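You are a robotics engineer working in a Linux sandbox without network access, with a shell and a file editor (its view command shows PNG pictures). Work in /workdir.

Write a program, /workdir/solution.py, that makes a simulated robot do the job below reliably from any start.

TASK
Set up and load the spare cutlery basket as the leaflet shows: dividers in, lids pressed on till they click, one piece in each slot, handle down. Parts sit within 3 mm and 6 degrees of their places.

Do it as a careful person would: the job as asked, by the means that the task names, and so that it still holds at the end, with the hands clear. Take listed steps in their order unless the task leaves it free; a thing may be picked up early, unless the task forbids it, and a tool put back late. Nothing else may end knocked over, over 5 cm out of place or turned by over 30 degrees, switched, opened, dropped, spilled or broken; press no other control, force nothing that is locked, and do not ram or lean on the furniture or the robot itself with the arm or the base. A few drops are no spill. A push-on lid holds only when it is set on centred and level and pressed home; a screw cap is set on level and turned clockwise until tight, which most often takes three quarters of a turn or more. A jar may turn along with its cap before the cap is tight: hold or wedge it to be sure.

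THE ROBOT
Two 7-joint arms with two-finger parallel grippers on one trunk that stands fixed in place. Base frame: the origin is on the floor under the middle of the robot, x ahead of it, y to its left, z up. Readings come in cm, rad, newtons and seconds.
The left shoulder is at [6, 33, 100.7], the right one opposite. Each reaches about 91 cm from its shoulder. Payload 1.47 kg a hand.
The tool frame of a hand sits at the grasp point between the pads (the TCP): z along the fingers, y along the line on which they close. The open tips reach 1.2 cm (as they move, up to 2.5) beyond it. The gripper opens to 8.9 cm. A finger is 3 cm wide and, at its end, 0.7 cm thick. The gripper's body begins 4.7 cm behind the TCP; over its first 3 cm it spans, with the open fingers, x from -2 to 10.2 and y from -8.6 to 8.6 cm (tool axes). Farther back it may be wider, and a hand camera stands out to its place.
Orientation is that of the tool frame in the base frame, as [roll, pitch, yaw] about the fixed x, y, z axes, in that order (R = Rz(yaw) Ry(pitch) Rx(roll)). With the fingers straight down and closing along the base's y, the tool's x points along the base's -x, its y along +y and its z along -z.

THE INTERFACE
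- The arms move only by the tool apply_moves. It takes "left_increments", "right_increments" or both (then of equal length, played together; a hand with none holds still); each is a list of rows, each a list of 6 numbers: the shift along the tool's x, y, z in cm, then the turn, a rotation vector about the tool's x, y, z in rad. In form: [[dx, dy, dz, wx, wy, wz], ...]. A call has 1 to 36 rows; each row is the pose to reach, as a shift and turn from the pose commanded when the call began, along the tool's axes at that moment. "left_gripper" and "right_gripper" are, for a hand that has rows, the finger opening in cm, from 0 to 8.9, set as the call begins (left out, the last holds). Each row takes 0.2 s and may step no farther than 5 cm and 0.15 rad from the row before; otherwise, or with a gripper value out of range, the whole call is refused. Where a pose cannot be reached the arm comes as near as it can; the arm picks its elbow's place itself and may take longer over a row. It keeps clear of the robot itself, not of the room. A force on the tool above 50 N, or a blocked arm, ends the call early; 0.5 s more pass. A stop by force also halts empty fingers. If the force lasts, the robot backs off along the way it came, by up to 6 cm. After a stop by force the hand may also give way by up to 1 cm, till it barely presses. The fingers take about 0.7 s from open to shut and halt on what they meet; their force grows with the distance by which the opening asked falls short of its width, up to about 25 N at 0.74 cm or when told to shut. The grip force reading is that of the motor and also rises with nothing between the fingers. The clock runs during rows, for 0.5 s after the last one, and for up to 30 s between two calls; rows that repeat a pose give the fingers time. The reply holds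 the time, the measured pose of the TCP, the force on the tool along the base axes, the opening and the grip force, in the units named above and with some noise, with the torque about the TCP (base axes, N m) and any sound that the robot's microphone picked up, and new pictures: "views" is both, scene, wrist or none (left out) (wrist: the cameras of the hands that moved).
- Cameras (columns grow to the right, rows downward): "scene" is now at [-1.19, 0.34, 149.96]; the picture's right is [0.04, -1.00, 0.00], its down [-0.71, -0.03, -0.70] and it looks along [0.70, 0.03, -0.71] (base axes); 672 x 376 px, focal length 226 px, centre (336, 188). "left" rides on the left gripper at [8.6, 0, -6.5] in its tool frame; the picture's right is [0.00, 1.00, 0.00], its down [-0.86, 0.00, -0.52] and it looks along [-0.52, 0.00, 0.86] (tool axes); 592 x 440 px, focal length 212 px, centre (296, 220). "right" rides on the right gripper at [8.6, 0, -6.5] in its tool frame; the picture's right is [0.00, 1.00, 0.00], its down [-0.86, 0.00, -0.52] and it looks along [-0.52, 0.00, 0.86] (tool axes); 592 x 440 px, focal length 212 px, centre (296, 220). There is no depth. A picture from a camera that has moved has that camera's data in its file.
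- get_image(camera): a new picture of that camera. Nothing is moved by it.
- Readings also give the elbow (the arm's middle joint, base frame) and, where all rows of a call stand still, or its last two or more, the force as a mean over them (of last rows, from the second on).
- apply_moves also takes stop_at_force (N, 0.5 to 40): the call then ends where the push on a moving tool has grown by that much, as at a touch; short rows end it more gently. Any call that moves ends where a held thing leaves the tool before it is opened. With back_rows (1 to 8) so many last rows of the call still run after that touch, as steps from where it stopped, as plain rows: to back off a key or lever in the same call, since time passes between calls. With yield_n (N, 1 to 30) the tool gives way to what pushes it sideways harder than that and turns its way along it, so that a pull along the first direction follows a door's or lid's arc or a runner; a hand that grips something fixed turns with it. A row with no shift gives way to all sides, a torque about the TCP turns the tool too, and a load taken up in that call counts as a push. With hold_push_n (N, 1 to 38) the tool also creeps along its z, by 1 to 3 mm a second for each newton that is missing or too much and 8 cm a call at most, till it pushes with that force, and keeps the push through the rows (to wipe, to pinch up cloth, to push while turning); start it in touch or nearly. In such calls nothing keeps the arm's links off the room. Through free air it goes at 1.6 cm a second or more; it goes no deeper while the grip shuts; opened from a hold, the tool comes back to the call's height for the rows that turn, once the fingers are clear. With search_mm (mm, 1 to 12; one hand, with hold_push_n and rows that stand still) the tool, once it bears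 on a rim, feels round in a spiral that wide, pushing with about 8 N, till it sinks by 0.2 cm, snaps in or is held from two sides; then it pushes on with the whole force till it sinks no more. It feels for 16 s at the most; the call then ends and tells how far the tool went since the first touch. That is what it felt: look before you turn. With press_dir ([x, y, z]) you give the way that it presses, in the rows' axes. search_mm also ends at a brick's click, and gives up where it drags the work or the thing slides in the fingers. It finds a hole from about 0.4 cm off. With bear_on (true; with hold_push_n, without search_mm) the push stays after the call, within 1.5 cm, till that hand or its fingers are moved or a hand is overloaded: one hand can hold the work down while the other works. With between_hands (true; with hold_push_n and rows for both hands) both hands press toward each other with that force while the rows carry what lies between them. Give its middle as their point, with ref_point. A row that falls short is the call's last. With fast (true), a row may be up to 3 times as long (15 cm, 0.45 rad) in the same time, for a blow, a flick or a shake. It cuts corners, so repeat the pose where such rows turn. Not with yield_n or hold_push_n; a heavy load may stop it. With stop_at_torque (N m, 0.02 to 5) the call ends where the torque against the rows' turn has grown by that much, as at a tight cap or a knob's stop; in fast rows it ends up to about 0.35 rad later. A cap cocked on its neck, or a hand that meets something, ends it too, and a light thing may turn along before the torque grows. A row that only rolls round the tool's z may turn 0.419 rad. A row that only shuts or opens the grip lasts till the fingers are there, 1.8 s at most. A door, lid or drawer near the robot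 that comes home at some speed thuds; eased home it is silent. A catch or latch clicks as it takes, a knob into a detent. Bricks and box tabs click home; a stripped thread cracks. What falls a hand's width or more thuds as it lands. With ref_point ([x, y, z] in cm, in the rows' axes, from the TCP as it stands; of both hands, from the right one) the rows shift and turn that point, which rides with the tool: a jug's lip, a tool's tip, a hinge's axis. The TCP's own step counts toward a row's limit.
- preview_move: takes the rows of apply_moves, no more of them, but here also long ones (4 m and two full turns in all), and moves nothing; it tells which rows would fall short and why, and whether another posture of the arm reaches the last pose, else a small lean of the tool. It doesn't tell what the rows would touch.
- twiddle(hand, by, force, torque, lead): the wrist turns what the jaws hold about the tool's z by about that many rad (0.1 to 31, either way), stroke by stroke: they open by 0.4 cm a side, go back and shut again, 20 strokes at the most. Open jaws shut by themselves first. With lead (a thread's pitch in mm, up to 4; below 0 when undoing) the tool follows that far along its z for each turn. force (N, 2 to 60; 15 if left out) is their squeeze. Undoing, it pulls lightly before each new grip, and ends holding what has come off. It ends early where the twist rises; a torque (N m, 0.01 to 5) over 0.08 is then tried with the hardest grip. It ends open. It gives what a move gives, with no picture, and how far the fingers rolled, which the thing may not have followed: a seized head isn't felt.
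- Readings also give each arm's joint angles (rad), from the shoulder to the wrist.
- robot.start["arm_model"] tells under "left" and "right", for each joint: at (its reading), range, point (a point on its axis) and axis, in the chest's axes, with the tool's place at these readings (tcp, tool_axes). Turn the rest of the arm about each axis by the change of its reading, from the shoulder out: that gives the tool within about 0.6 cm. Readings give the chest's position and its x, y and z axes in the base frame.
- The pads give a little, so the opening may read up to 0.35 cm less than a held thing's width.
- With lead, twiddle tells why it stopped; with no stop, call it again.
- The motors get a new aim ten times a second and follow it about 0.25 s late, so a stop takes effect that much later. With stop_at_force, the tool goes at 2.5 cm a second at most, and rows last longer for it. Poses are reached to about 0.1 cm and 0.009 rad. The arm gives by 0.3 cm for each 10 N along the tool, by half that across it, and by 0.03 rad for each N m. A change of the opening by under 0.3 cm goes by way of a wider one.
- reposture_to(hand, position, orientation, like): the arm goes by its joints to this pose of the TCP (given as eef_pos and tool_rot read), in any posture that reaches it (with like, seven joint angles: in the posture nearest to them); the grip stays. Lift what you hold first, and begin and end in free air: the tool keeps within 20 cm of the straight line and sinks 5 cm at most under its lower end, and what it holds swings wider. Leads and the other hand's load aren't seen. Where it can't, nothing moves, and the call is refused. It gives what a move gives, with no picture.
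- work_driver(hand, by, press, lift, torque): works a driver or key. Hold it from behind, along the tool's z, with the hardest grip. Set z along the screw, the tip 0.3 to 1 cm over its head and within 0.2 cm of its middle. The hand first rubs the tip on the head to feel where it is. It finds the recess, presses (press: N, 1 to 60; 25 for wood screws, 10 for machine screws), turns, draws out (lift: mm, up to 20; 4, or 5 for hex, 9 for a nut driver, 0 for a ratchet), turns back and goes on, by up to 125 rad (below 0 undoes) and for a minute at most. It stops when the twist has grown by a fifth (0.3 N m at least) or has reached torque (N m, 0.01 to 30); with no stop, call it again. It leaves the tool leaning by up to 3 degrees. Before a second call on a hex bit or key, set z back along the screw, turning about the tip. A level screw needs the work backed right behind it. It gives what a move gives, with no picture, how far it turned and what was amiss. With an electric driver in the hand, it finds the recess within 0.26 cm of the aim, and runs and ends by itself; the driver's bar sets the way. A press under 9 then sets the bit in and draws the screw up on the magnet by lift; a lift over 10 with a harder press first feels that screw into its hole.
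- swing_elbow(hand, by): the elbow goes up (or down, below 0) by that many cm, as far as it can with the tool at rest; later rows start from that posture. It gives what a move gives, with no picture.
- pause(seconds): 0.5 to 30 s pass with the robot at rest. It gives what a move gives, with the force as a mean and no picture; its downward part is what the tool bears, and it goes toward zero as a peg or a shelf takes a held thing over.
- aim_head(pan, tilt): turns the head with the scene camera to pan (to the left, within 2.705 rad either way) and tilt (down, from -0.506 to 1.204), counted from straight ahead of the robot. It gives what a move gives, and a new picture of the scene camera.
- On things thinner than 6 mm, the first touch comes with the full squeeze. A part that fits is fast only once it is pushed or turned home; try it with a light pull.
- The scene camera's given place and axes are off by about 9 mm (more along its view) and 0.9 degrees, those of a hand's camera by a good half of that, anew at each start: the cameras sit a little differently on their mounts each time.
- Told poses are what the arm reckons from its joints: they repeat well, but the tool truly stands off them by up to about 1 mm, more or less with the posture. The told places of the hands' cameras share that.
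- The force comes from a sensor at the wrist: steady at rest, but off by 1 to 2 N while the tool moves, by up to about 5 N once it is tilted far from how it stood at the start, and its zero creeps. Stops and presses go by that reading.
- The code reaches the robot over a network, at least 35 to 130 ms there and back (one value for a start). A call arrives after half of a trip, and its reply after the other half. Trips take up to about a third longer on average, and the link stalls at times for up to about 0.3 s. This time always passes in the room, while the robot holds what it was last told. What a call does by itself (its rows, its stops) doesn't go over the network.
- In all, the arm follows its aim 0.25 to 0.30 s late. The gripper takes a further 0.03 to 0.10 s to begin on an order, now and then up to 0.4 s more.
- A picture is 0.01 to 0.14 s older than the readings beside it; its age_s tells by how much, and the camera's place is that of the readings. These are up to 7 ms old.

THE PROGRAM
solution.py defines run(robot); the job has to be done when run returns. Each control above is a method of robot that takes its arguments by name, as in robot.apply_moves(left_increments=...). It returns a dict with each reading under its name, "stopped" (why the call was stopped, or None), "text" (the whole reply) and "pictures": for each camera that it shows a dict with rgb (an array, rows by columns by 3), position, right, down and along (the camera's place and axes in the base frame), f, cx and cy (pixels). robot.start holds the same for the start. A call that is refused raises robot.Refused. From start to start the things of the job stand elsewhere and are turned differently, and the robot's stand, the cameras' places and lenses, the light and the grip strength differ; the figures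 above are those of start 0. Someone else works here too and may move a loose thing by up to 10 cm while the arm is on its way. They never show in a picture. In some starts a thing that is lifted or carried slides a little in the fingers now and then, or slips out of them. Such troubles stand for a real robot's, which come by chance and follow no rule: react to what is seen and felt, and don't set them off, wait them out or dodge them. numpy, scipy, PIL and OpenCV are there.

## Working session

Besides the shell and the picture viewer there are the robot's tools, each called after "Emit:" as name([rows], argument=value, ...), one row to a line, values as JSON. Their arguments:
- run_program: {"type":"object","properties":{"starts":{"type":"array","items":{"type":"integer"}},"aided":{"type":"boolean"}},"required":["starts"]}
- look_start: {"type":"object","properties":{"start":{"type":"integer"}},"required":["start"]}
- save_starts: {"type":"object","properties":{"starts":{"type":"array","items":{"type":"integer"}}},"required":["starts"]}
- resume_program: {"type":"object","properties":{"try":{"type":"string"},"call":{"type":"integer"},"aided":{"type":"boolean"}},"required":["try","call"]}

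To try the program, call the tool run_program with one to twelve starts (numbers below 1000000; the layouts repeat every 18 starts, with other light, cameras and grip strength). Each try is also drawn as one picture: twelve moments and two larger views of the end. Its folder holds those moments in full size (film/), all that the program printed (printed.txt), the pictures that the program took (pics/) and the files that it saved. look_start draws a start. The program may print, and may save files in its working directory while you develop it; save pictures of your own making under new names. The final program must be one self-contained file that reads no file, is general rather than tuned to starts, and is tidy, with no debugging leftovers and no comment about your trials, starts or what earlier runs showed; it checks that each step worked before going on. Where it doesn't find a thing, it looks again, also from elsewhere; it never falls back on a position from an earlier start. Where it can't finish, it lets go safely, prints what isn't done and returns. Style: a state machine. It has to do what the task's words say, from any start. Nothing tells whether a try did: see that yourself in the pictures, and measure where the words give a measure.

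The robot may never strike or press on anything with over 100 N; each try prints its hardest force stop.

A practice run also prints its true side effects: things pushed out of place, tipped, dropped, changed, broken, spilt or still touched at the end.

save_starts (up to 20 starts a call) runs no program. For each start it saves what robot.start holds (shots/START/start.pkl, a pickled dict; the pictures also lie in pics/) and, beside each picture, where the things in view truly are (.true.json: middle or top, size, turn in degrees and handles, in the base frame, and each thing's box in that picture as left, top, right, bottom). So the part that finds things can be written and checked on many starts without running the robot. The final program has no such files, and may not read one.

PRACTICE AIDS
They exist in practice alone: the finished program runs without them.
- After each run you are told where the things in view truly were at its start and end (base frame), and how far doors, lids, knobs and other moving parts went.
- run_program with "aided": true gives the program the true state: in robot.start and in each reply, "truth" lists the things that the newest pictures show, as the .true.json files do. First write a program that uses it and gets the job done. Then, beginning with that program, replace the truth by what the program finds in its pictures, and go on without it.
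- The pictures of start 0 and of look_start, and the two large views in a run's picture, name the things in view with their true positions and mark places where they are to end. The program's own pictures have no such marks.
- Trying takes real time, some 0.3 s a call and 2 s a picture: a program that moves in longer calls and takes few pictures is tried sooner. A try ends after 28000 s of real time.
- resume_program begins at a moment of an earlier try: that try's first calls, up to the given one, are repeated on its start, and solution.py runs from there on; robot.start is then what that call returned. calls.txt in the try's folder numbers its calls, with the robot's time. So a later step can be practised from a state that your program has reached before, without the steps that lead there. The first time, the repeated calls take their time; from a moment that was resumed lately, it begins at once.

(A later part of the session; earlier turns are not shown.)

```bash
cd /workdir && cat src/a_head.py src/b_model.py
```

```text
"""Set up and load the spare cutlery basket: dividers, lids, then the cutlery bay by bay.

Lengths are in cm.  A pose is a 4 x 4 matrix, in the base frame unless its name says otherwise.
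"""
from collections import namedtuple
from contextlib import suppress
from enum import Enum, auto
from functools import lru_cache
from itertools import product

import cv2
import numpy as np
from scipy.optimize import least_squares
from scipy.spatial.transform import Rotation


# ---------------------------------------------------------------- poses and boxes

Box = namedtuple("Box", "pose half")


def pose_of(place, axes):
    pose = np.eye(4)
    pose[:3, :3], pose[:3, 3] = axes, place
    return pose


def shift(x=0.0, y=0.0, z=0.0):
    return pose_of((x, y, z), np.eye(3))


def turn(axis, degrees):
    return pose_of((0, 0, 0), Rotation.from_euler(axis, degrees, degrees=True).as_matrix())


def nudge(step):
    """The pose for a shift and a rotation vector (six numbers)."""
    return pose_of(step[:3], Rotation.from_rotvec(step[3:6]).as_matrix())


def nudges(steps):
    poses = np.tile(np.eye(4), (len(steps), 1, 1))
    poses[:, :3, :3], poses[:, :3, 3] = Rotation.from_rotvec(steps[:, 3:]).as_matrix(), steps[:, :3]
    return poses


def inverse(pose):
    return pose_of(-pose[:3, 3] @ pose[:3, :3], pose[:3, :3].T)


def step_between(first, second):
    """Shift and rotation vector from one pose to another, along the axes of the first."""
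    change = inverse(first) @ second
    return np.r_[change[:3, 3], Rotation.from_matrix(change[:3, :3]).as_rotvec()]


def apart(first, second):
    """Distance and angle (degrees) between two poses."""
    step = step_between(first, second)
    return np.linalg.norm(step[:3]), np.degrees(np.linalg.norm(step[3:]))


def placed(pose, points):
    return np.asarray(points, float) @ pose[:3, :3].T + pose[:3, 3]


def placed_by_each(poses, points):
    return points @ poses[:, :3, :3].transpose(0, 2, 1) + poses[:, None, :3, 3]


def raised(pose, height):
    return shift(z=height) @ pose


def backed(tool, distance):
    """A tool's pose drawn back, as nearly upward as it can go without moving along its closing line."""
    closing = tool[:3, 1]
    return shift(*distance * unit((0, 0, 1) - closing[2] * closing)) @ tool


def heading(pose):
    return np.degrees(np.arctan2(pose[1, 0], pose[0, 0]))


def levelled(pose, z):
    """The same place and heading, level at the height z."""
    return shift(*pose[:2, 3], z) @ turn("z", heading(pose))


def face_up(pose):
    """The turn about its length that brings a part's z upward."""
    return turn("x", 180 if pose[2, 2] < 0 else 0)


def around(distance):
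    """Four shifts (x, y) of this length."""
    return [(distance, 0), (-distance, 0), (0, distance), (0, -distance)]


def unit(vectors):
    return vectors / (np.linalg.norm(vectors, axis=-1, keepdims=True) + 1e-9)


def box(xs, ys, zs):
    spans = np.array([xs, ys, zs], float)
    return Box(shift(*spans.mean(1)), np.abs(spans[:, 1] - spans[:, 0]) / 2)


def boxes_at(pose, boxes, margin=0.0):
    return [Box(pose @ one.pose, one.half + margin) for one in boxes]


def hidden(eye, points, boxes):
    """Which points have a box between them and the eye."""
    covered = np.zeros(len(points), bool)
    for one in boxes:
        start = placed(inverse(one.pose), eye)
        ray = (points - eye) @ one.pose[:3, :3] + 1e-9
        ends = np.array([(-one.half - start) / ray, (one.half - start) / ray])
        enter, leave = ends.min(0).max(1), ends.max(0).min(1)
        covered |= (0 < enter) & (enter < leave) & (enter < 0.99)
    return covered


def clearance(points, boxes):
    """The least distance from any point to any box, negative inside."""
    least = 99.0
    for one in boxes:
        out = np.abs(placed(inverse(one.pose), points)) - one.half
        gaps = np.linalg.norm(np.maximum(out, 0), axis=1) + np.minimum(out.max(1), 0)
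        least = min(least, gaps.min())
    return least


def skin(boxes, spacing=0.8):
    """Points spread over the faces of some boxes."""
    points = []
    for one in boxes:
        ticks = [np.linspace(-half, half, int(2 * half / spacing) + 2) for half in one.half]
        grid = np.stack(np.meshgrid(*ticks), -1).reshape(-1, 3)
        points.append(placed(one.pose, grid[np.isclose(np.abs(grid), one.half).any(1)]))
    return np.vstack(points)


# ---------------------------------------------------------------- the parts and the hand

MAT_Z = 74.8

# Points on the edges of a part, each with the edge's direction, the way out of the part and the
# depth of the side wall below it.
Edges = namedtuple("Edges", "points along out wall")


def joined(parts):
    return Edges(*(np.concatenate(column) for column in zip(*parts)))


def edge(start, end, out, count, wall=0.0):
    start, end = np.array(start, float), np.array(end, float)
    points = start + (np.arange(count)[:, None] + 0.5) / count * (end - start)
    return Edges(points, np.tile(unit(end - start), (count, 1)),
                 np.tile(np.array(out, float), (count, 1)), np.full(count, wall))


def rectangle(x, half_x, half_y, z, counts, wall, hole=False):
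    """The edges of a level face or hole, short of its corners."""
    way, long_x, long_y = -1 if hole else 1, half_x - 0.12, half_y - 0.12
    sides = []
    for side in (1, -1):
        at_x, at_y = x + side * half_x, side * half_y
        sides.append(edge((x - long_x, at_y, z), (x + long_x, at_y, z), (0, way * side, 0), counts[0], wall))
        sides.append(edge((at_x, -long_y, z), (at_x, long_y, z), (way * side, 0, 0), counts[1], wall))
    return joined(sides)


def outline(solid, eye, rounding):
    """The silhouette of a box with rounded edges, without an end whose face is turned to the eye."""
    core, sides = solid.half - rounding, []
    for axis in range(3):
        across = [other for other in range(3) if other != axis]
        for signs in ((1, 1), (1, -1), (-1, 1), (-1, -1)):
            corner = np.zeros(3)
            corner[across] = signs
            middle, along = solid.pose[:3, 3] + corner * core, np.eye(3)[axis]
            out = unit(np.cross(along, middle - eye))
            out = out if out @ corner > 0 else -out
            if (out * corner)[across].min() >= 0 and corner[0] * unit(eye - middle)[0] < 0.28:
                middle, half = middle + rounding * out, along * (core[axis] - 0.08)
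                sides.append(edge(middle - half, middle + half, out, 24 if core[axis] > 2 else 9))
    return joined(sides)


def within(x, y, half_x, half_y):
    return (np.abs(x) <= half_x) & (np.abs(y) <= half_y)


def finger_tip(opening):
    """How far the fingers end beyond the TCP; they swing on links."""
    return np.sqrt(5.5 ** 2 - (opening / 2 - 0.9) ** 2) - 3.0


def hand_boxes(opening):
    """Body, camera, fingers and links, in the tool frame."""
    tip, gap = finger_tip(opening), opening / 2
    knuckle_y, knuckle_z = 5.1 + 1.05 * gap - 0.06 * gap ** 2, -4.0 - 0.3 * gap - 0.075 * gap ** 2
    boxes = [box((-2.3, 2.7), (-5.1, 5.1), (-17, -4.8)), box((-5.5, -2.3), (-1.8, 1.8), (-12.3, -8)),
             box((7.2, 10.6), (-2.2, 2.2), (-10, -6.6)), box((2.7, 7.2), (-0.8, 0.8), (-12.5, -9))]
    for side in (1, -1):
        boxes += [box((-1.5, 1.5), (side * gap, side * (gap + 0.7)), (tip - 1.2, tip)),
                  box((-1.5, 1.5), (side * gap, side * (gap + 1.4)), (tip - 4.9, tip - 1.2)),
                  box((-1.3, 1.3), (side * gap, side * (gap + 2.9)), (tip - 7.2, tip - 4.9)),
                  box((-0.7, 0.7), (side * (gap + 2), side * knuckle_y), (knuckle_z - 2, knuckle_z + 0.65))]
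    return boxes


@lru_cache(None)
def hand_skin(opening):
    """Points on the hand, closest together on the fingers."""
    boxes = hand_boxes(opening)
    return np.vstack([skin(boxes, 0.9), skin([one for one in boxes if one.pose[2, 3] > -2.5], 0.35)])


def tool_over(x, z, lean, depth=2.45):
    """A tool pose whose axis runs down through (x, 0, z), depth beyond the TCP.

    The fingers close along y and point toward +x by lean degrees; the camera is on the +x side.
    """
    return shift(x, 0, z) @ turn("y", -lean) @ turn("x", 180) @ shift(z=-depth)


def corner_drop(lean):
    """How far a leaning finger's lower corner lies below the middle of its tip."""
    return 1.5 * abs(np.sin(np.radians(lean)))


# The dislike of a grip that is weighed only where the better ones are hindered.
MAKESHIFT = 3.5


class Grip(namedtuple("Grip", "tool dislike width opening slack last", defaults=(0.0, 0.0, 0.4, True))):
    """A way to hold a part.

    It has the tool's pose in the part's frame, how much less it is liked, the part's width there, how wide
    the fingers open, how far short they may stop, and whether the part can be put in its place so held.
    """

    @property
    def sink(self):
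        """How much farther the finger tips reach once they have shut."""
        return max(finger_tip(self.width) - finger_tip(self.opening), 0.0)


# Each kind of part below tells its colour (tint), its solid boxes and those of its holder, the edges to
# look for from an eye, the turns (flips) that leave it the same, the grips that suit it where it lies,
# the last grips for putting it in, and its poses when it is laid on the mat or offered to the other hand.
# A grey part's pattern is 1 on its pale top face, which lies at the height top, and -1 on what is darker
# beside it.


class Basket:
    """Its frame lies under its middle, with x away from the robot and y toward its handle."""

    name, tint = "basket", "grey"
    floor, top = 0.4, 7.9
    bays, grooves = (9.0, 3.0, -3.0, -9.0), (6.0, 0.0, -6.0)
    body = [box((-6.55, 6.55), (-12.47, 12.47), (0, top)), box((-3.1, 3.1), (12.47, 14.9), (6.0, 7.4))]

    def __init__(self):
        self.boxes = [box((side * 5.75, side * 6.25), (y - 0.6, y + 0.6), (self.top, self.top + 0.7))
                      for side in (1, -1) for y in self.bays]
        ledge, end = self.top, self.top - 0.23
        self.rim = joined([one for side in (1, -1) for one in (
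            edge((side * 6.55, -12.2, ledge), (side * 6.55, 12.2, ledge), (side, 0, 0), 60, 0.5),
            edge((side * 5.17, -11.7, ledge), (side * 5.17, 11.7, ledge), (-side, 0, 0), 50, 7.0),
            edge((-4.9, side * 12.47, end), (4.9, side * 12.47, end), (0, side, 0), 30, 0.8),
            edge((-4.9, side * 11.97, end), (4.9, side * 11.97, end), (0, -side, 0), 20, 7.0))])

    def edges(self, eye):
        return self.rim

    def pattern(self, x, y):
        rim = within(x, y, 6.4, 12.3) & ~within(x, y, 5.3, 11.8)
        return 1.0 * rim - (within(x, y, 7.9, 13.6) & ~within(x, y, 6.8, 12.7))


class Divider:
    """Its frame lies under its middle, with x along it.  Its top has a broad band without holes."""

    name, tint, flips = "divider", "grey", (0, 180)
    top = 7.3
    boxes = [box((-5.1, 5.1), (-0.2, 0.2), (0, top))]
    holder = [box((end * 3.0, end * 5.2), (side * 0.25, side * 0.7), (0, 1.5)) for end in (1, -1) for side in (1, -1)]
    holes = np.array([(x, 0, z) for x in np.arange(-4.4, 4.5, 0.8).clip(-4.3, 4.3) for z in np.arange(1.1, 5.7, 0.9)])
    rim = joined([edge((-4.5, 0, top), (4.5, 0, top), (0, 0, 1), 9), edge((-4.5, 0, 0), (4.5, 0, 0), (0, 0, -1), 9),
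                  edge((5.1, 0, 1), (5.1, 0, top), (1, 0, 0), 9), edge((-5.1, 0, 1), (-5.1, 0, top), (-1, 0, 0), 9)])
    upside_down = shift(z=2 * holes[:, 2].mean()) @ turn("x", 180)
    lying = [turn("z", way) @ shift(z=z) @ turn("x", side * roll) @ shift(z=-3.65)
             for way in (0, 180) for side in (1, -1) for roll, z in ((90, 0.2), (65, 1.7), (115, 1.7))]

    def edges(self, eye):
        return rectangle(0, 5.1, 0.2, self.top, (24, 8), self.top)

    def pattern(self, x, y):
        return 1.0 * within(x, y, 5.0, 0.14) - (within(x, y, 6.2, 0.75) & ~within(x, y, 5.3, 0.35))

    def by_top(self, x, lean, depth, dislike):
        return Grip(tool_over(x, self.top - depth, lean), dislike, 0.4, 2.4, last=-3 < x < 2)

    def by_edges(self, pose, x, way, give, depth):
        """From above, across the top and the bottom edge; the hand rolls by up to give degrees less than the plate."""
        face = shift(x, 0, self.top / 2) @ turn("x", -90 if pose[2, 1] > 0 else 90) @ turn("z", way)
        roll = np.degrees(np.arcsin(np.clip((pose @ face)[2, 1], -1, 1)))
        spared = np.clip(roll, -give, give)
        tool = face @ turn("x", -spared) @ tool_over(0, 0, 0, finger_tip(self.top))
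        overlap = self.top / 2 * abs(np.sin(np.radians(spared)))
        lowest = placed(pose @ tool, hand_skin(self.top))[:, 2].min()
        depth = min(depth, (lowest - floor_under(self, pose)) / max(-(pose @ tool)[2, 2], 0.1) - overlap)
        dislike = 1.2 - depth + 0.01 * give if abs(roll) < 40 and depth > 0 else np.inf
        return Grip(tool @ shift(z=depth + overlap), dislike, 7.15, 8.7, max(depth, 0.4), False)

    def grips(self, pose):
        """By the upper edge; less deep or nearer an end if something leans there; across the edges if it lies."""
        pinches = self.last_grips() + [self.by_top(x, lean, depth, 1.0 + 0.15 * abs(x) + 0.7 * (2.3 - depth))
                                       for x, lean in ((0, 15), (0, 0), (2.5, 15), (-2.5, 15), (4.2, 0), (-4.2, 15))
                                       for depth in (2, 1.3)]
        if pose[2, 2] < 0:
            pinches = [grip._replace(tool=shift(z=self.top) @ turn("x", 180) @ grip.tool, last=False)
                       for grip in pinches]
        return pinches + [self.by_edges(pose, *choice)
                          for choice in product((3.5, -3.5, 4.3, -4.3), (0, 180), (0, 25), (1.0, 0.4))]

    def last_grips(self):
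        return [self.by_top(0.0, 15, 2.3, 0.0), self.by_top(-1.0, 28, 2.3, 0.4), self.by_top(1.0, 0, 2.3, 0.6)]

    def offers(self, side, held):
        return [shift(0, y, z) @ turn("z", way) @ turn("x", -roll * side) @ shift(z=-self.top / 2)
                for y, z, way, roll in product((-8, 0, 8), (13, 17), (-25, 0, 25), (35, 55, 90))]


class Lid:
    """Its frame lies under its middle, with x along it; a block stands at each end."""

    name, tint, flips = "lid", "grey", (0, 180)
    top, slots = 0.8, (3.25, 0.0, -3.25)
    boxes = [box((-5.25, 5.25), (-2.85, 2.85), (0, top)),
             box((5.25, 6.7), (-1.4, 1.4), (0, 2.2)), box((-6.7, -5.25), (-1.4, 1.4), (0, 2.2))]
    holder, lying = [], [turn("z", way) for way in (0, 60, -60)]

    def edges(self, eye):
        return joined([rectangle(0, 5.25, 2.85, self.top, (22, 16), self.top)]
                      + [rectangle(x, 0.575, 0.825, self.top, (4, 6), self.top, hole=True) for x in self.slots]
                      + [rectangle(x, 0.725, 1.4, 2.2, (3, 5), 2.2) for x in (5.97, -5.97)])

    def pattern(self, x, y):
        from_slot = np.min([np.abs(x - slot) for slot in self.slots], 0)
        plate = within(x, y, 5.1, 2.65) & ~within(from_slot, y, 0.7, 0.95)
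        beside = within(x, y, 5.0, 4.0) & (np.abs(y) > 3.4)
        return 1.0 * plate - (beside | within(from_slot, y, 0.45, 0.7))

    def grips(self, pose):
        return self.last_grips()

    def last_grips(self):
        return [Grip(tool_over(-6.5, z, lean), dislike, 2.8, 4.4)
                for z, lean, dislike in ((1.3, 20, 0.0), (1.25, 30, 0.4), (1.15, 0, 0.5))]


class Head:
    """The steel of a piece of cutlery, by the corners (x, y) of half its outline."""

    tint, boxes = "grey", []

    def __init__(self, corners):
        corners = np.c_[corners, np.zeros(len(corners))]
        self.length, self.width = corners[-1, 0], 2 * corners[:, 1].max()
        self.rim = joined([edge(start * mirror, end * mirror, np.cross((0, 0, 1), unit(end - start)) * mirror,
                                int(np.linalg.norm(end - start) / 0.25) + 1)
                           for start, end in zip(corners, corners[1:]) for mirror in ((1, 1, 1), (1, -1, 1))])

    def edges(self, eye):
        return self.rim


def fork_head(neck, shoulder, tines, tip, half_width):
    return Head([(neck, 0.28), (shoulder, 0.3), (tines, half_width), (tip, half_width - 0.12)])


def spoon_head(neck, middle, half_length, half_width):
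    angles = np.linspace(np.pi - np.arcsin(0.3 / half_width), 0, 14)
    return Head([(neck, 0.28), *zip(middle + half_length * np.cos(angles), half_width * np.sin(angles))])


class Piece:
    """A kind of cutlery.  Its frame lies at the handle's end, x toward the head, z out of the hollow.

    The head is gripped at head_at, and bulges below the handle by bulge.
    """

    width, half_thickness, on_rails, flips = 1.35, 0.45, 1.4, (0,)

    def __init__(self, name, tint, handle, head, head_at, bulge):
        self.name, self.tint, self.handle, self.head = name, tint, handle, head
        self.head_at, self.bulge = head_at, bulge
        self.length = length = head.length
        thick, half = self.half_thickness, head.width / 2
        tip = 0.65 * half if bulge else half
        self.boxes = [box((0, handle), (-self.width / 2, self.width / 2), (-thick, thick)),
                      box((handle, length - 1.0), (-half, half), (-thick - bulge, thick)),
                      box((length - 1.0, length), (-tip, tip), (-thick, thick))]
        self.holder = [box((x - 0.3, x + 0.3), (-2.7, 2.7), (-self.on_rails, -thick)) for x in (1.3, handle + 0.7)]
        self.lying = [turn("z", way) @ shift(-length / 2, 0, thick) @ turn("x", roll)
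                      for way in (90, -90) for roll in (0, 180)]

    def rivets(self, eye):
        z = 0.35 * np.sign(eye[2])
        return joined([edge((x + side, -0.08, z), (x + side, 0.08, z), (-np.sign(side), 0, 0), 5)
                       for x in (2.35, 7.18) for side in (0.16, -0.16)])

    def edges(self, eye):
        return outline(self.boxes[0], eye, 0.15)

    def grips(self, pose):
        """By the handle, with the camera toward the head or away from it, clear of the mat or of the rails.

        In a tight spot anywhere along it will do, with the fingers barely open.  The width lies between the
        handle's width and its thickness, as the piece may be on its side.
        """
        deep, face = np.clip(MAT_Z + 0.15 - placed(pose, (4, 0, 0))[2], -0.95, -0.3), face_up(pose)
        holds = [(3.8, 0, 28, 0.0, 2.8), (3.8, 0, 17, 0.3, 2.8), (4.0, 180, 0, 0.3, 2.8), (4.0, 180, -15, 0.6, 2.8),
                 (2.0, 0, 28, 0.9, 2.8), (5.5, 0, 28, 0.9, 2.8), (5.5, 180, -15, 1.2, 2.8)]
        holds += [(x, way, lean, MAKESHIFT, 2.0) for x in (0.6, 2, 3.5, 5, 6.5, 8, 9.2)
                  for way, lean in ((0, 0), (0, 28), (180, 0), (180, 28), (180, -20))]
        return [Grip(face @ shift(x) @ turn("z", way) @ tool_over(0, lowest + corner_drop(lean), lean), dislike + more,
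                     1.15, opening, max(-0.2 - lowest, 0.4), False)
                for lowest, more in ((deep, 0.0), (-0.3, 0.8)) for x, way, lean, dislike, opening in holds]

    def last_grips(self):
        """Across the head, leaning so that the piece can be stood on its handle from above."""
        return [Grip(turn("z", 180) @ tool_over(-self.head_at, 0, lean, depth=1.0), dislike,
                     self.head.width, self.head.width + 1.2) for lean, dislike in ((55, 0.0), (50, 0.3), (46, 0.8))]

    def offers(self, side, held):
        """Level; or, if it is held from the back, with its head raised so that it can be taken from below."""
        if held.tool[2, 2] > 0:
            return [shift(0, y, 20) @ turn("z", way * side) @ turn("y", -pitch) @ turn("x", 180) @ shift(-9)
                    for y, way, pitch in product((-8, 0, 8), (60, 90), (30, 42))]
        return [shift(0, y, 7) @ turn("z", way * side) @ shift(-9) for y in range(-12, 13, 6) for way in (90, 108)]


def floor_under(kind, pose):
    """The height of what a part lies on: the mat, or the lower table beside it."""
    return min(MAT_Z, placed(pose, skin(kind.boxes[:1], 99))[:, 2].min())


BASKET, DIVIDER, LID = Basket(), Divider(), Lid()
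# How far the mouth of a slot lies above the basket's floor.
MOUTH = BASKET.top + LID.top - BASKET.floor


class Assembly:
    """The basket with the dividers and lids that are in it, as (kind, pose in its frame)."""

    tint = "grey"

    def __init__(self, parts):
        self.boxes, edges = list(BASKET.boxes), [BASKET.rim]
        for kind, pose in parts:
            own = kind.edges(None)
            self.boxes += boxes_at(pose, kind.boxes)
            edges.append(own._replace(points=placed(pose, own.points)))
        self.all = joined(edges)

    def edges(self, eye):
        return self.all


# One kind for each bay, from the basket's handle on.
PIECES = (Piece("dinner fork", "blue", 10.5, fork_head(11.2, 13.95, 15.2, 19.6, 1.26), 17.9, 0.0),
          Piece("soup spoon", "red", 10.5, spoon_head(11.2, 16.2, 2.8, 1.8), 16.3, 0.3),
          Piece("cake fork", "yellow", 9.6, fork_head(10.2, 10.9, 11.8, 15.2, 0.96), 14.0, 0.0),
          Piece("coffee spoon", "green", 9.6, spoon_head(10.2, 12.7, 2.1, 1.26), 12.7, 0.1))

# The leaflet's steps in their order; place is in the basket's frame.  Each bay is filled from the back.
Step = namedtuple("Step", "label kind place")
STEPS = ([Step(f"divider {index + 1}", DIVIDER, shift(0, y, BASKET.floor)) for index, y in enumerate(BASKET.grooves)]
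         + [Step(f"lid {index + 1}", LID, shift(0, y, BASKET.top)) for index, y in enumerate(BASKET.bays)]
         + [Step(f"{piece.name} {index + 1}", piece, shift(x, y, BASKET.floor) @ turn("y", -90))
            for piece, y in zip(PIECES, BASKET.bays) for index, x in enumerate(LID.slots)])
```

```bash
cd /workdir && cat src/c_vision.py
```

```text
# ---------------------------------------------------------------- seeing

# Weights of red, green and blue that bring a colour out against the brown mat and the wood.
TINTS = {"grey": (-0.5, 0, 1), "blue": (-0.5, 0, 0.5), "red": (0.45, -1, 0.55), "yellow": (-0.45, 1, -0.55),
         "green": (-0.45, 1, -0.55), "orange": (0.5, 0, -0.5)}
# The middle and half width of a colour's hues (degrees), and its least saturation.
HUES = {"blue": (224, 26, 0.30), "red": (-3, 15, 0.28), "yellow": (52, 16, 0.55), "green": (122, 44, 0.20)}

# The least likeness at which a divider's holes count as seen.
PLAIN_MESH = 0.36

# A part's pose, and the share of its edges in view that the picture bears out.
Fit = namedtuple("Fit", "pose share")


class View:
    """A picture of a hand camera, with the camera's and the tool's pose."""

    def __init__(self, picture, tool, opening, correction):
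        axes = np.array([picture["right"], picture["down"], picture["along"]], float).T
        self.told = pose_of(picture["position"], Rotation.from_matrix(axes).as_matrix())
        self.camera, self.tool = self.told @ correction, tool
        self.focal, self.centre = picture["f"], np.array([picture["cx"], picture["cy"]]) - 0.5
        rgb = np.asarray(picture["rgb"], np.float32)
        self.rgb = cv2.GaussianBlur(rgb, (0, 0), 0.7)
        self.sharp = cv2.cvtColor(self.rgb, cv2.COLOR_RGB2YCrCb)
        self.hand = boxes_at(tool, [one for one in hand_boxes(opening) if one.pose[0, 3] < 2], 0.15)

    def project(self, points, camera=None):
        local = placed(inverse(self.camera if camera is None else camera), points)
        return local[..., :2] / np.maximum(local[..., 2:], 0.01) * self.focal + self.centre

    def on_level(self, pixels, z):
        """Where the rays through some pixels meet the level z."""
        rays = np.c_[(pixels - self.centre) / self.focal, np.ones(len(pixels))] @ self.camera[:3, :3].T
        return self.camera[:3, 3] + rays * (z - self.camera[2, 3]) / np.minimum(rays[:, 2:], -1e-3)

    def lifted(self, pose, point, height):
        """A pose moved along the line of sight to one of its points, till it lies that much higher."""
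        sight = placed(pose, point) - self.camera[:3, 3]
        return shift(*sight * height / sight[2]) @ pose

    def shows(self, points, boxes=(), camera=None):
        """Which points are in the picture, with neither the hand nor these boxes before them."""
        camera = self.camera if camera is None else camera
        pixels = self.project(points, camera)
        inside = (pixels > 3).all(1) & (pixels < np.array(self.rgb.shape[1::-1]) - 4).all(1)
        return inside & ~hidden(camera[:3, 3], points, self.hand + list(boxes))

    def tint(self, name):
        return self.rgb @ np.array(TINTS[name], np.float32)

    def tint_at(self, name, points):
        return sample(self.tint(name), self.project(points)[None])[0]

    def coloured(self, name):
        """The pixels that have a handle's colour."""
        middle, width, least = HUES[name]
        red, green, blue = cv2.split(self.rgb)
        hue = np.degrees(np.arctan2(3 ** 0.5 * (green - blue), 2 * red - green - blue))
        saturation = np.ptp(self.rgb, axis=2) / (self.rgb.max(2) + 10)
        amount = self.tint(name) * ((np.abs((hue - middle + 180) % 360 - 180) < width) & (saturation > least))
        return amount > np.maximum(0.35 * cv2.dilate(amount, np.ones((9, 9))), 11)


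def sample(image, pixels):
    pixels = pixels.astype(np.float32)
    return cv2.remap(image, pixels[..., 0], pixels[..., 1], cv2.INTER_CUBIC, borderMode=cv2.BORDER_REPLICATE)


def drops_across(image, pixels, normals, reach):
    """Offsets along each normal, in quarter pixels, and by how much the image falls there."""
    offsets = np.arange(-reach - 0.5, reach + 0.51, 0.25)
    line = pixels[:, None] + offsets[:, None] * normals[:, None]
    sideways = (normals[:, ::-1] * (0.7, -0.7))[:, None]
    profile = (sample(image, line - sideways) + sample(image, line) + sample(image, line + sideways)) / 3
    return offsets[2:-2], profile[:, :-4] - profile[:, 4:]


def lock_on(image, pixels, normals, reach):
    """Offsets along the normals for the shift, turn and scale that best lay the edges on the image."""
    offsets, drops = drops_across(image, pixels, normals, 2 * reach)
    drops = np.clip(cv2.GaussianBlur(drops, (0, 0), sigmaX=3, sigmaY=0.01), -4, 12)
    arms = pixels - pixels.mean(0)
    arms /= np.sqrt((arms ** 2).sum(1).mean())
    effects = np.c_[normals, (arms[:, ::-1] * (1, -1) * normals).sum(1), (arms * normals).sum(1)]
    best, size = np.zeros(4), reach
    for count in (2 * int(reach / 1.5) + 1, 7):
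        wide, narrow = np.linspace(-size, size, count), np.linspace(-size, size, 7) * (0.4 if size > 2 else 1)
        tries = best + np.stack(np.meshgrid(wide, wide, narrow, narrow), -1).reshape(-1, 4)
        columns = np.clip(np.rint((tries @ effects.T - offsets[0]) * 4).astype(int), 0, len(offsets) - 1)
        scores = drops[np.arange(len(pixels)), columns].mean(1) - 0.02 * np.linalg.norm(tries, axis=1)
        best, size = tries[scores.argmax()], 1.5
    return effects @ best


def match_edges(view, camera, pose, kind, screens, reach):
    """Look for a part's edges in a picture: widely by its colour, or closely by sharp contrast.

    Gives the points found (part's frame), their pixels and normals, and how many were looked for.
    """
    edges = kind.edges(placed(inverse(pose), camera[:3, 3]))

    def seen(points):
        return view.project(placed(pose, points), camera)

    pixels = seen(edges.points)
    normals = unit(seen(edges.points + 0.01 * edges.along) - pixels)[:, ::-1] * (1, -1)
    normals *= np.sign(((seen(edges.points + 0.01 * edges.out) - pixels) * normals).sum(1))[:, None]
    beside = placed(pose, edges.points + 0.08 * edges.out + (0, 0, 0.03))
    own = boxes_at(pose, kind.boxes) if kind.tint == "grey" else []
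    usable = view.shows(beside, list(screens) + own, camera)
    wall = ((seen(edges.points - edges.wall[:, None] * (0, 0, 1)) - pixels) * normals).sum(1)
    if reach < 2:
        usable &= (wall < 0.4) | (wall > 2.5)
    points, pixels, normals = edges.points[usable], pixels[usable], normals[usable]
    if len(points) < 12:
        return points[:0], pixels[:0], normals[:0], len(edges.points)
    if reach < 2:
        offsets, drops = drops_across(view.sharp, pixels, normals, reach)
        strength, least = np.linalg.norm(drops, axis=2), 4.0
    else:
        tint = view.tint(kind.tint)
        pixels = pixels + normals * lock_on(tint, pixels, normals, reach)[:, None]
        offsets, strength = drops_across(tint, pixels, normals, 2.0)
        least = 2.5
    peak = strength[:, 1:-1].argmax(1) + 1
    before, top, after = (strength[np.arange(len(peak)), peak + step] for step in (-1, 0, 1))
    found = (top >= before) & (top >= after) & (top > least)
    offset = offsets[peak] + 0.125 * (before - after) / np.minimum(before - 2 * top + after, -1e-6)
    return points[found], (pixels + normals * offset[:, None])[found], normals[found], len(points)


def fit_edges(views, arrange, kind, spread, screens, reach, start=0.0):
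    """Find the numbers for which a part's edges lie on those in the pictures.

    arrange(view, numbers) gives the camera's and the part's pose; spread is how far each number may
    lie from zero.  Gives the numbers and, for each view, the share of the edge points that agree.
    """
    scaled = start / spread
    for radius in (reach, 3.0, 1.6, 1.3):
        matches = [match_edges(view, *arrange(view, scaled * spread), kind, screens, radius) for view in views]
        weight = 0.13 * np.sqrt(sum(len(match[0]) for match in matches) / len(views) + 1)

        def misses(values):
            gaps = []
            for view, (points, pixels, normals, _) in zip(views, matches):
                camera, pose = arrange(view, values * spread)
                gaps.append(((view.project(placed(pose, points), camera) - pixels) * normals).sum(1))
            return gaps

        def softened(values):
            gaps = np.concatenate(misses(values))
            return np.r_[gaps / (1 + (gaps / 0.4) ** 2) ** 0.25, weight * values]

        scaled = least_squares(softened, scaled, max_nfev=25).x
    shares = [(np.abs(gaps) < 0.9).sum() / match[3] for gaps, match in zip(misses(scaled), matches)]
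    return scaled * spread, shares


def in_radians(spread):
    return np.r_[spread[:3], np.radians(spread[3:])]


def refine(views, pose, kind, spread, screens=(), reach=8.0, pivot=np.eye(4)):
    """Fit a part's pose to some pictures; spread is in cm and degrees, along the pivot's axes in the part."""
    def arrange(view, numbers):
        return view.camera, pose @ pivot @ nudge(numbers) @ inverse(pivot)

    numbers, shares = fit_edges(views, arrange, kind, in_radians(spread), screens, reach)
    return Fit(arrange(views[0], numbers)[1], np.mean(shares))


def surest(fits):
    return max(fits, key=lambda fit: fit.share, default=Fit(None, 0.0))


def match_piece(views, pose, piece, pivot, spans, screens=(), head=True):
    """Try all slides and turns of a piece; gives the pose that best fits the colours.

    spans are the most that it may have gone along its length and out of its face, and tilted and veered
    round the pivot.
    """
    ticks = [size * np.arange(-round(span / size), round(span / size) + 1)
             for span, size in zip(spans, (0.15, 0.2, 1, 0.8))]
    steps = np.stack(np.meshgrid(*ticks), -1).reshape(-1, 4)
    moves = np.c_[steps[:, :2], np.radians(steps[:, 2:])] @ np.eye(6)[[0, 2, 4, 5]]
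    poses = pose @ pivot @ nudges(moves) @ inverse(pivot)
    scores = -np.linalg.norm(steps * (1.0, 2.0, 0.15, 0.3), axis=1)
    for view in views:
        eye = placed(inverse(pose), view.camera[:3, 3])
        marks = [(piece.tint, piece.edges(eye)), (piece.tint, piece.rivets(eye)), ("grey", piece.head.rim)]
        for tint, edges in marks if head else marks[:2]:
            usable = view.shows(placed(pose, edges.points), screens)
            if usable.any():
                image, points, out = view.tint(tint), edges.points[usable], 0.17 * edges.out[usable]
                inner, outer = (sample(image, view.project(placed_by_each(poses, side)))
                                for side in (points - out, points + out))
                scores += np.clip((inner - outer) / max(np.percentile(inner - outer, 99), 10), -0.3, 1).sum(1)
    return poses[scores.argmax()]


def lying_pose(view, pose, piece):
    """A piece's pose from close above; its size tells whether it lies on its rails, the mat or the table."""
    pose, middle = levelled(pose, pose[2, 3]), shift(piece.handle / 2)
    eye = placed(inverse(pose), view.camera[:3, 3])
    pose = match_piece([view], pose, piece, middle @ turn("x", -np.degrees(eye[1] / eye[2])), (1.4, 2.4, 0, 0))
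    return refine([view], pose, piece, (0.1, 0.3, 0.05, 0.01, 0.01, 1), reach=4.0, pivot=middle).pose


def propped(view, pose, piece, pitch):
    """The pose, head up by pitch degrees and one end on the mat, in which a handle shows on the same line."""
    middle = shift(piece.handle / 2)
    normal = np.cross(pose[:3, 0], view.camera[:3, 3] - (pose @ middle)[:3, 3])
    centred = levelled(pose @ middle, (pose @ middle)[2, 3])
    _, aside, up = normal @ centred[:3, :3]
    veer = np.degrees(np.arcsin(np.clip(-np.tan(np.radians(pitch)) * up / aside, -1, 1)))
    tilted = centred @ turn("z", veer) @ turn("y", -pitch) @ inverse(middle)
    lowest = placed(tilted, [(0, 0, 0), (piece.length, 0, 0)])[:, 2].min()
    return view.lifted(tilted, middle[:3, 3], MAT_Z + piece.half_thickness - lowest)


def resting_pose(view, pose, piece, props):
    """A piece's pose from close above: level, unless it fits plainly better as leaning on one of these boxes."""
    def contrast(one):
        eye = placed(inverse(one), view.camera[:3, 3])
        return sum(np.mean(view.tint_at(piece.tint, placed(one, marks.points - 0.17 * marks.out))
                           - view.tint_at(piece.tint, placed(one, marks.points + 0.17 * marks.out)))
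                   for marks in (piece.edges(eye), piece.rivets(eye)))

    middle, level, leaning = shift(piece.handle / 2), lying_pose(view, pose, piece), []
    for way, pitch in product((pose, pose @ shift(piece.handle) @ turn("z", 180)), (-56, -44, -32, 28, 38, 48, 58)):
        guess = propped(view, way, piece, pitch)
        if clearance(placed(guess, skin(piece.boxes)), props) < 0.8:
            guess = match_piece([view], guess, piece, middle, (1.2, 0.4, 6, 0), head=False)
            leaning.append(refine([view], guess, piece, (0.1, 0.3, 0.05, 0.01, 1, 1), reach=4.0, pivot=middle).pose)
    return max([level] + leaning, key=lambda one: contrast(one) * (1.25 if one is level else 1))


def twist_of(view, pose, piece):
    """By how many degrees a piece is turned about its length, from the slant of its handle's end."""
    xs, ys = np.arange(-0.45, 0.6, 0.02), np.linspace(-0.45, 0.45, 11)
    face = np.stack(np.meshgrid(xs, ys, [piece.half_thickness], indexing="ij"), -1)[:, :, 0]
    colour = sample(view.tint(piece.tint), view.project(placed(pose, face)))
    off, on = colour[:5].mean(0), colour[-8:].mean(0)
    lengths = 0.02 * np.clip(1.6 * (colour - off) / np.maximum(on - off, 1) - 0.3, 0, 1).sum(0)
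    eye = placed(inverse(pose), view.camera[:3, 3])
    return np.degrees(np.polyfit(ys, lengths, 1)[0] * eye[2] / eye[0])


def likely_twist(readings):
    """The twist to go by: a small one is hard to tell, so little of it is believed."""
    mean = np.mean(readings or [0.0])
    return np.clip(mean ** 3 / (mean ** 2 + 20), -12, 12)


def shows_back(view, pose, piece):
    """Whether a hanging spoon shows its back: that mirrors the brown table near the neck, the hollow near the tip."""
    def brownness(way):
        xs = piece.head_at + way * (piece.length - piece.head_at) * np.linspace(0.3, 0.75, 8)
        points = list(product(xs, piece.head.width * np.linspace(-0.22, 0.22, 9), [0]))
        red, _, blue = np.maximum(sample(view.rgb, view.project(placed(pose, points))[None])[0].T, 0)
        return np.percentile(np.log((red + 8) / (blue + 8)), 85)

    return piece.bulge > 0 and brownness(-1) > brownness(1) + 0.08


def calibrate(views, basket):
    """How a camera truly sits on its mount, and the basket's pose, from several views of the rim.

    In each posture the hand may also stand a little off its readings.  The camera's place along its
    view is the least sure, so the fit begins from several.  The slanting third view is the easiest to
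    mistake, so it is also taken up last, and then searched only narrowly.
    """
    def arrange(view, numbers):
        astray = shift(*numbers[12:].reshape(-1, 3)[views.index(view)])
        return astray @ view.told @ nudge(numbers), basket @ nudge(numbers[6:])

    spread = np.r_[in_radians((0.7, 0.7, 1.2, 1, 1, 1)), in_radians((0.7, 0.7, 0.02, 0.01, 0.01, 1)),
                   np.full(3 * len(views), 0.07)]
    results = []
    for along, (order, last) in product((0.0, -1.5, -3.0, 1.5), ((views, 10.0), (views[:2] + views[:1:-1], 3.0))):
        numbers, shares = along * np.eye(len(spread))[2], [0.0]
        for count, reach in zip(range(1, len(views) + 1), (18.0, 10.0, 10.0, last)):
            numbers, shares = fit_edges(order[:count], arrange, BASKET, spread, (), reach, numbers)
        results.append((nudge(numbers), Fit(basket @ nudge(numbers[6:]), min(shares))))
    return max(results, key=lambda result: result[1].share)


def scan(view, kind, centre, size, headings):
    """Where a grey part's pattern lies in a stretch of the table, as (likeness, pose), best first."""
    cell = 0.15 if kind is DIVIDER else 0.25
    xs, ys = (middle + np.arange(-half, half, cell) for middle, half in zip(centre, size))
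    points = np.stack([*np.meshgrid(xs, ys, indexing="ij"), np.full((len(xs), len(ys)), MAT_Z + kind.top)], -1)
    coarse = points[::3, ::3]
    open_to_view = view.shows(coarse.reshape(-1, 3)).reshape(coarse.shape[:2]).astype(np.float32)
    mask = cv2.resize(open_to_view, points.shape[1::-1], interpolation=cv2.INTER_NEAREST)
    image = sample(view.tint("grey"), view.project(points)) * mask
    across, along = np.meshgrid(*[np.arange(-15, 15.01, cell)] * 2)
    best, best_heading = np.full(image.shape, -1.0), np.zeros(image.shape)

    def summed(picture, kernel):
        return cv2.filter2D(picture, -1, kernel, borderType=cv2.BORDER_CONSTANT)

    for degrees in headings:
        cos, sin = np.cos(np.radians(degrees)), np.sin(np.radians(degrees))
        signs = kind.pattern(cos * along + sin * across, cos * across - sin * along)
        border = int(min(np.argwhere(signs).min(), len(signs) - 1 - np.argwhere(signs).max()))
        signs = signs[border:len(signs) - border, border:len(signs) - border]
        means, spreads, cover = [], 0.0, 1.0
        for kernel in ((signs > 0), (signs < 0)):
            kernel = (kernel / kernel.sum()).astype(np.float32)
            seen = np.maximum(summed(mask, kernel), 1e-3)
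            means.append(summed(image, kernel) / seen)
            spreads = spreads + np.maximum(summed(image ** 2, kernel) / seen - means[-1] ** 2, 0)
            cover = np.minimum(cover, seen)
        contrast = means[0] - means[1]
        likeness = np.where(cover > 0.6, contrast / np.sqrt(contrast ** 2 + 2 * spreads + 100), -1)
        best_heading[likeness > best] = degrees
        best = np.maximum(best, likeness)
    peaks = np.argwhere((best > 0.4) & (best == cv2.dilate(best, np.ones((int(3 / cell) + 1,) * 2))))
    found = [(best[i, j], shift(xs[i], ys[j], MAT_Z) @ turn("z", best_heading[i, j])) for i, j in peaks]
    return sorted(found, key=lambda one: -one[0])


def guess_baskets(view, centre):
    """Rough poses that the basket may have, each with y toward the end that looks more orange."""
    handle = [(x, y, 6.9) for x in (-1.5, 0, 1.5) for y in np.arange(13.4, 15.3, 0.3)]
    return [max((pose, pose @ turn("z", 180)),
                key=lambda one: np.percentile(view.tint_at("orange", placed(one, handle)), 80))
            for likeness, pose in scan(view, BASKET, centre, (30, 45), range(-88, 92, 4))[:3] if likeness > 0.5]


def fullest_stretch(values, span):
    """Which of some values lie in the stretch of this span that holds the most of them."""
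    ranked = np.sort(values)
    first = ranked[np.argmax(np.searchsorted(ranked, ranked + span) - np.arange(len(ranked)))]
    return (first <= values) & (values < first + span)


def strips(points, length):
    """The straight strips of this length that a patch of points (x, y) is made of: three at most, the fullest first."""
    def strip(way):
        along, across = (points @ turn("z", way)[:2, :2]).T
        inside = fullest_stretch(across, 1.7)
        inside[inside] = fullest_stretch(along[inside], length)
        return inside

    found = []
    while len(points) > 60 and len(found) < 3:
        inside = max(map(strip, range(0, 180, 3)), key=np.sum)
        found.append(points[inside])
        points = points[~inside]
    return found


def handle_on(points, piece):
    """A list with the pose of the piece whose handle these points (x, y) make up; empty if they are not so shaped."""
    along, across = np.linalg.eigh(np.cov(points.T, bias=True))[1].T[::-1]
    (start, end), (left, right) = (np.percentile(points @ axis, (0.5, 99.5)) for axis in (along, across))
    middle = shift(*along * (start + end) / 2 + across * (left + right) / 2, MAT_Z + piece.on_rails)
    pose = middle @ turn("z", np.degrees(np.arctan2(along[1], along[0]))) @ shift(-piece.handle / 2)
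    return [pose] if 0.8 < (end - start) / piece.handle < 1.2 and 0.7 < right - left < 2.6 else []


def find_handles(view, piece):
    """Rough poses of the pieces of one kind that lie on the table, by the colour of their handles, which may touch."""
    count, labels = cv2.connectedComponents(view.coloured(piece.tint).astype(np.uint8))
    poses = []
    for label in 1 + np.flatnonzero(np.bincount(labels.ravel(), minlength=count)[1:] > 60):
        points = view.on_level(np.argwhere(labels == label)[:, ::-1].astype(float), MAT_Z + piece.on_rails)[:, :2]
        whole = handle_on(points, piece)
        if not whole and 15 < cv2.contourArea(cv2.convexHull(points.astype(np.float32))) < 200:
            poses += [pose for strip in strips(points, piece.handle + 0.4) for pose in handle_on(strip, piece)]
        poses += whole
    return poses


def head_likeness(view, piece, pose, screens):
    """How much greyer the place of the head is than the table just beside it."""
    def greyness(across):
        lengths = np.linspace(piece.handle + 0.4, piece.head_at, 16)
        points = placed(pose, [(x, side * across, 0) for x in lengths for side in (1, -1)])
        red, _, blue = sample(view.rgb, view.project(points)[None])[0].T
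        return np.where(view.shows(points, screens), (blue - red) / (blue + red + 20), np.nan)

    gain = greyness(0.12) - greyness(piece.head.width / 2 + 0.5)
    return np.nanmedian(gain) if np.isfinite(gain).sum() > 8 else 0.04


def has_colour(view, kind, pose):
    """Whether the top face of a part at this pose has the part's colour."""
    if kind in PIECES:
        face = placed(pose, [(x, 0, kind.half_thickness) for x in (1, 3.5, 5, 6, 8.5)])
        return np.median(view.tint_at(kind.tint, face)) > 8
    face = placed(pose, [(x, 0, kind.top) for x in (-4.5, -2.2, -1.2, 1.2, 2.2, 4.5)])
    red, _, blue = np.median(sample(view.rgb, view.project(face)[None])[0], axis=0)
    return 0.85 * red - 6 < blue < 1.45 * red + 10


def stands_out(view, piece, pose):
    """Whether the top of a piece's handle is more colourful than the grey lid on either side of it."""
    def colourfulness(ys):
        face = placed(pose, [(piece.handle - x, y, piece.half_thickness) for x in (0, 0.3, 0.6) for y in ys])
        rgb = sample(view.rgb, view.project(face)[None])[0]
        return np.percentile(np.ptp(rgb, axis=1) / (rgb.max(1) + 8) + view.tint_at(piece.tint, face) / 50, 60)

    return colourfulness((-0.3, 0, 0.3)) - colourfulness((-1.3, 1.3)) > 0.4


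def find_parts(view, kind, centre, size, screens, expected=None):
    """The poses of the loose parts of one kind in a stretch of the table, the surest first.

    Only a close look, at a part that is expected there, tells its height and how it tilts.
    """
    hints, free = ([], 0.1) if expected is None else ([expected], 1.0)
    fits = []
    if kind in PIECES:
        for pose in find_handles(view, kind) + hints:
            fit = refine([view], pose, kind, (1, 1, 0.6 * free, 2 * free, 3 * free, 5), screens, 5.0,
                         shift(kind.handle / 2))
            both = (fit.pose, fit.pose @ shift(kind.handle) @ turn("z", 180))
            fits.append(Fit(max(both, key=lambda one: head_likeness(view, kind, one, screens)), fit.share))
    else:
        step, spread = (6, (1, 1, 0.5, 3, 3, 6)) if kind is LID else (3, (1, 1, 0.05, 0.1, 0.3, 3))
        guesses = scan(view, kind, centre, size, range(0, 180, step))[:12]
        for pose in [pose for likeness, pose in guesses if likeness > 0.75] + hints:
            if clearance(placed(pose, [(0, 0, 1)]), screens) > 2.5:
                fits.append(refine([view], pose, kind, spread, screens, 4.0))
    poses, least = [], 0.3 if kind in PIECES else 0.85 if kind is DIVIDER and expected is None else 0.6
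    for pose, share in sorted(fits, key=lambda fit: -fit.share):
        middle = placed(pose, [kind.boxes[0].pose[:3, 3]])
        taken = [one for other in poses for one in boxes_at(other, kind.boxes)]
        inside = (np.abs(middle[0, :2] - centre) < size).all()
        if share > least and inside and has_colour(view, kind, pose) and clearance(middle, screens + taken) > 0.5:
            poses.append(pose)
    return poses


def stray_grey(view, known, table):
    """A picture a third the size: 1 for grey that no known box explains, -1 for bare table, 0 if unsure."""
    rows, columns = np.mgrid[1:view.rgb.shape[0]:3, 1:view.rgb.shape[1]:3]
    points = view.on_level(np.c_[columns.ravel(), rows.ravel()], MAT_Z - 1)
    bare = within(*placed(inverse(table.pose), points).T[:2], *table.half[:2])
    bare[bare] = ~hidden(view.camera[:3, 3], points[bare], view.hand + boxes_at(np.eye(4), known, 0.25))
    red, _, blue = cv2.split(view.rgb[rows, columns])
    bare = bare.reshape(rows.shape) & (red < 235)
    bare[[0, -1]] = bare[:, [0, -1]] = False
    blueness = np.log((blue + 8) / (red + 8))
    usual = np.percentile(blueness[bare], 35) if bare.any() else 0.0
    return (np.clip((blueness - usual - 0.27) / 0.1, -1, 1) * bare).astype(np.float32)


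def stray_spots(views, known, table):
    """The places on the table with the most grey that no known box explains, the likeliest first."""
    xs, ys = (np.arange(-half, half, 0.5) for half in table.half[:2])
    points = placed(table.pose, np.stack([*np.meshgrid(xs, ys, indexing="ij"), np.ones((len(xs), len(ys)))], -1))
    grey = np.max([sample(stray_grey(view, known, table), (view.project(points) - 1) / 3) for view in views], 0)
    amount = cv2.GaussianBlur(cv2.erode(np.maximum(grey, 0), np.ones((2, 2))), (0, 0), 6)
    peaks = np.argwhere((amount > 0.02) & (amount == cv2.dilate(amount, np.ones((21, 21)))))
    return [points[i, j] for i, j in sorted(peaks, key=lambda peak: -amount[tuple(peak)])]


def anneal(score, guesses, spread, first_tries):
    """The pose near some guesses that scores best, by random tries in ever narrower circles."""
    random, poses = np.random.default_rng(0), np.array(guesses)
    for size in np.geomspace(1, 0.04, 14):
        steps = random.normal(size=(first_tries if size == 1 else 1500, 6)) * in_radians(spread) * size
        poses = np.concatenate([poses, poses[random.integers(len(poses), size=len(steps))] @ nudges(steps)])
        poses = poses[np.argsort(-score(poses))[:int(150 * size)]]
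    return poses[0]


def mesh_likeness(view, poses):
    """For each pose of a divider, how plainly its holes and its outline show: 0 if not at all, 1 at most."""
    def colours(points):
        return sample(view.sharp, view.project(placed_by_each(faces, points)))

    def differing(spot, others):
        usual = np.mean(others, axis=0)
        contrast = np.linalg.norm(spot - usual, axis=2)
        roughness = 1.5 * np.linalg.norm(others - usual, axis=3).mean(0)
        return np.maximum((contrast - roughness) / (contrast + roughness + 15), 0).mean(1)

    faces, normals, holes, rim = poses.copy(), poses[:, :3, 1], DIVIDER.holes, DIVIDER.rim
    facing = (unit(view.camera[:3, 3] - placed_by_each(poses, holes).mean(1)) * normals).sum(1)
    faces[:, :3, 3] += 0.2 * np.sign(facing)[:, None] * normals
    bars = [colours(holes + (x, 0, z)) for x, z in ((-0.38, 0), (0.38, 0), (0, -0.44), (0, 0.44))]
    border = [colours(rim.points - depth * rim.out) for depth in (0.12, 0.4)]
    likeness = 0.6 * differing(colours(holes), bars) + 0.4 * differing(colours(rim.points + 0.25 * rim.out), border)
    return likeness * np.clip(4 * np.abs(facing) - 1, 0, 1)


def match_mesh(views, pose, pivot, spread):
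    """Fit a divider, either way up, to pictures of its face; spread is along the axes of the pivot."""
    def likeness(poses):
        return np.array([mesh_likeness(view, poses) for view in views])

    def score(pivots):
        moved = np.linalg.norm(placed_by_each(pivots @ offset, corners) - placed(pose, corners), axis=2)
        return likeness(pivots @ offset).mean(0) - 0.02 * moved.mean(1)

    offset, corners = inverse(pivot) @ pose, DIVIDER.holes[[0, 5, -6, -1]]
    best = anneal(score, [pivot], spread, 10000) @ offset
    both = np.array([best, best @ DIVIDER.upside_down])
    return Fit(both[np.argmax(likeness(both).mean(0) + (0.02, 0))], likeness(both).max())


def find_fallen(views, kind, spot, known, table):
    """The pose of a divider or lid that lies or leans anyhow near a spot, or None."""
    def covering(poses):
        """How much stray grey the part's plate covers."""
        points, scores = placed_by_each(poses, face), 0.0
        for view, image in zip(views, images):
            facing = np.abs((unit(view.camera[:3, 3] - poses[:, :3, 3]) * poses[:, :3, across]).sum(1))
            scores = scores + (facing + 0.1) * sample(image, (view.project(points) - 1) / 3).mean(1)
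        return scores

    plate, most = kind.boxes[0], 90 if kind is DIVIDER else 45
    across, images = plate.half.argmin(), [stray_grey(view, known, table) for view in views]
    ticks = [[0.0] if axis == across else np.linspace(-0.93, 0.93, 9) * half for axis, half in enumerate(plate.half)]
    face = np.stack(np.meshgrid(*ticks), -1).reshape(-1, 3)
    tilts = [turn("z", way) @ turn("x", roll) for way in range(0, 180, 15) for roll in range(-most, most, 15)]
    guesses = [shift(*spot[:2], MAT_Z + 0.5 + np.abs(tilt[2, :3]) @ plate.half) @ tilt for tilt in tilts]
    middle = anneal(covering, guesses, (2, 1.5, 1.5, 12, 8, 12), 6000)
    pose = middle @ inverse(plate.pose)
    if kind is DIVIDER:
        pose, share = match_mesh(views, pose, middle, (0.4, 0.3, 0.4, 4, 3, 4))
    else:
        pose, share = refine(views, pose, kind, (0.5, 0.5, 0.5, 5, 5, 5), known, 6.0, plate.pose)
    return pose if share > (PLAIN_MESH if kind is DIVIDER else 0.6) else None
```

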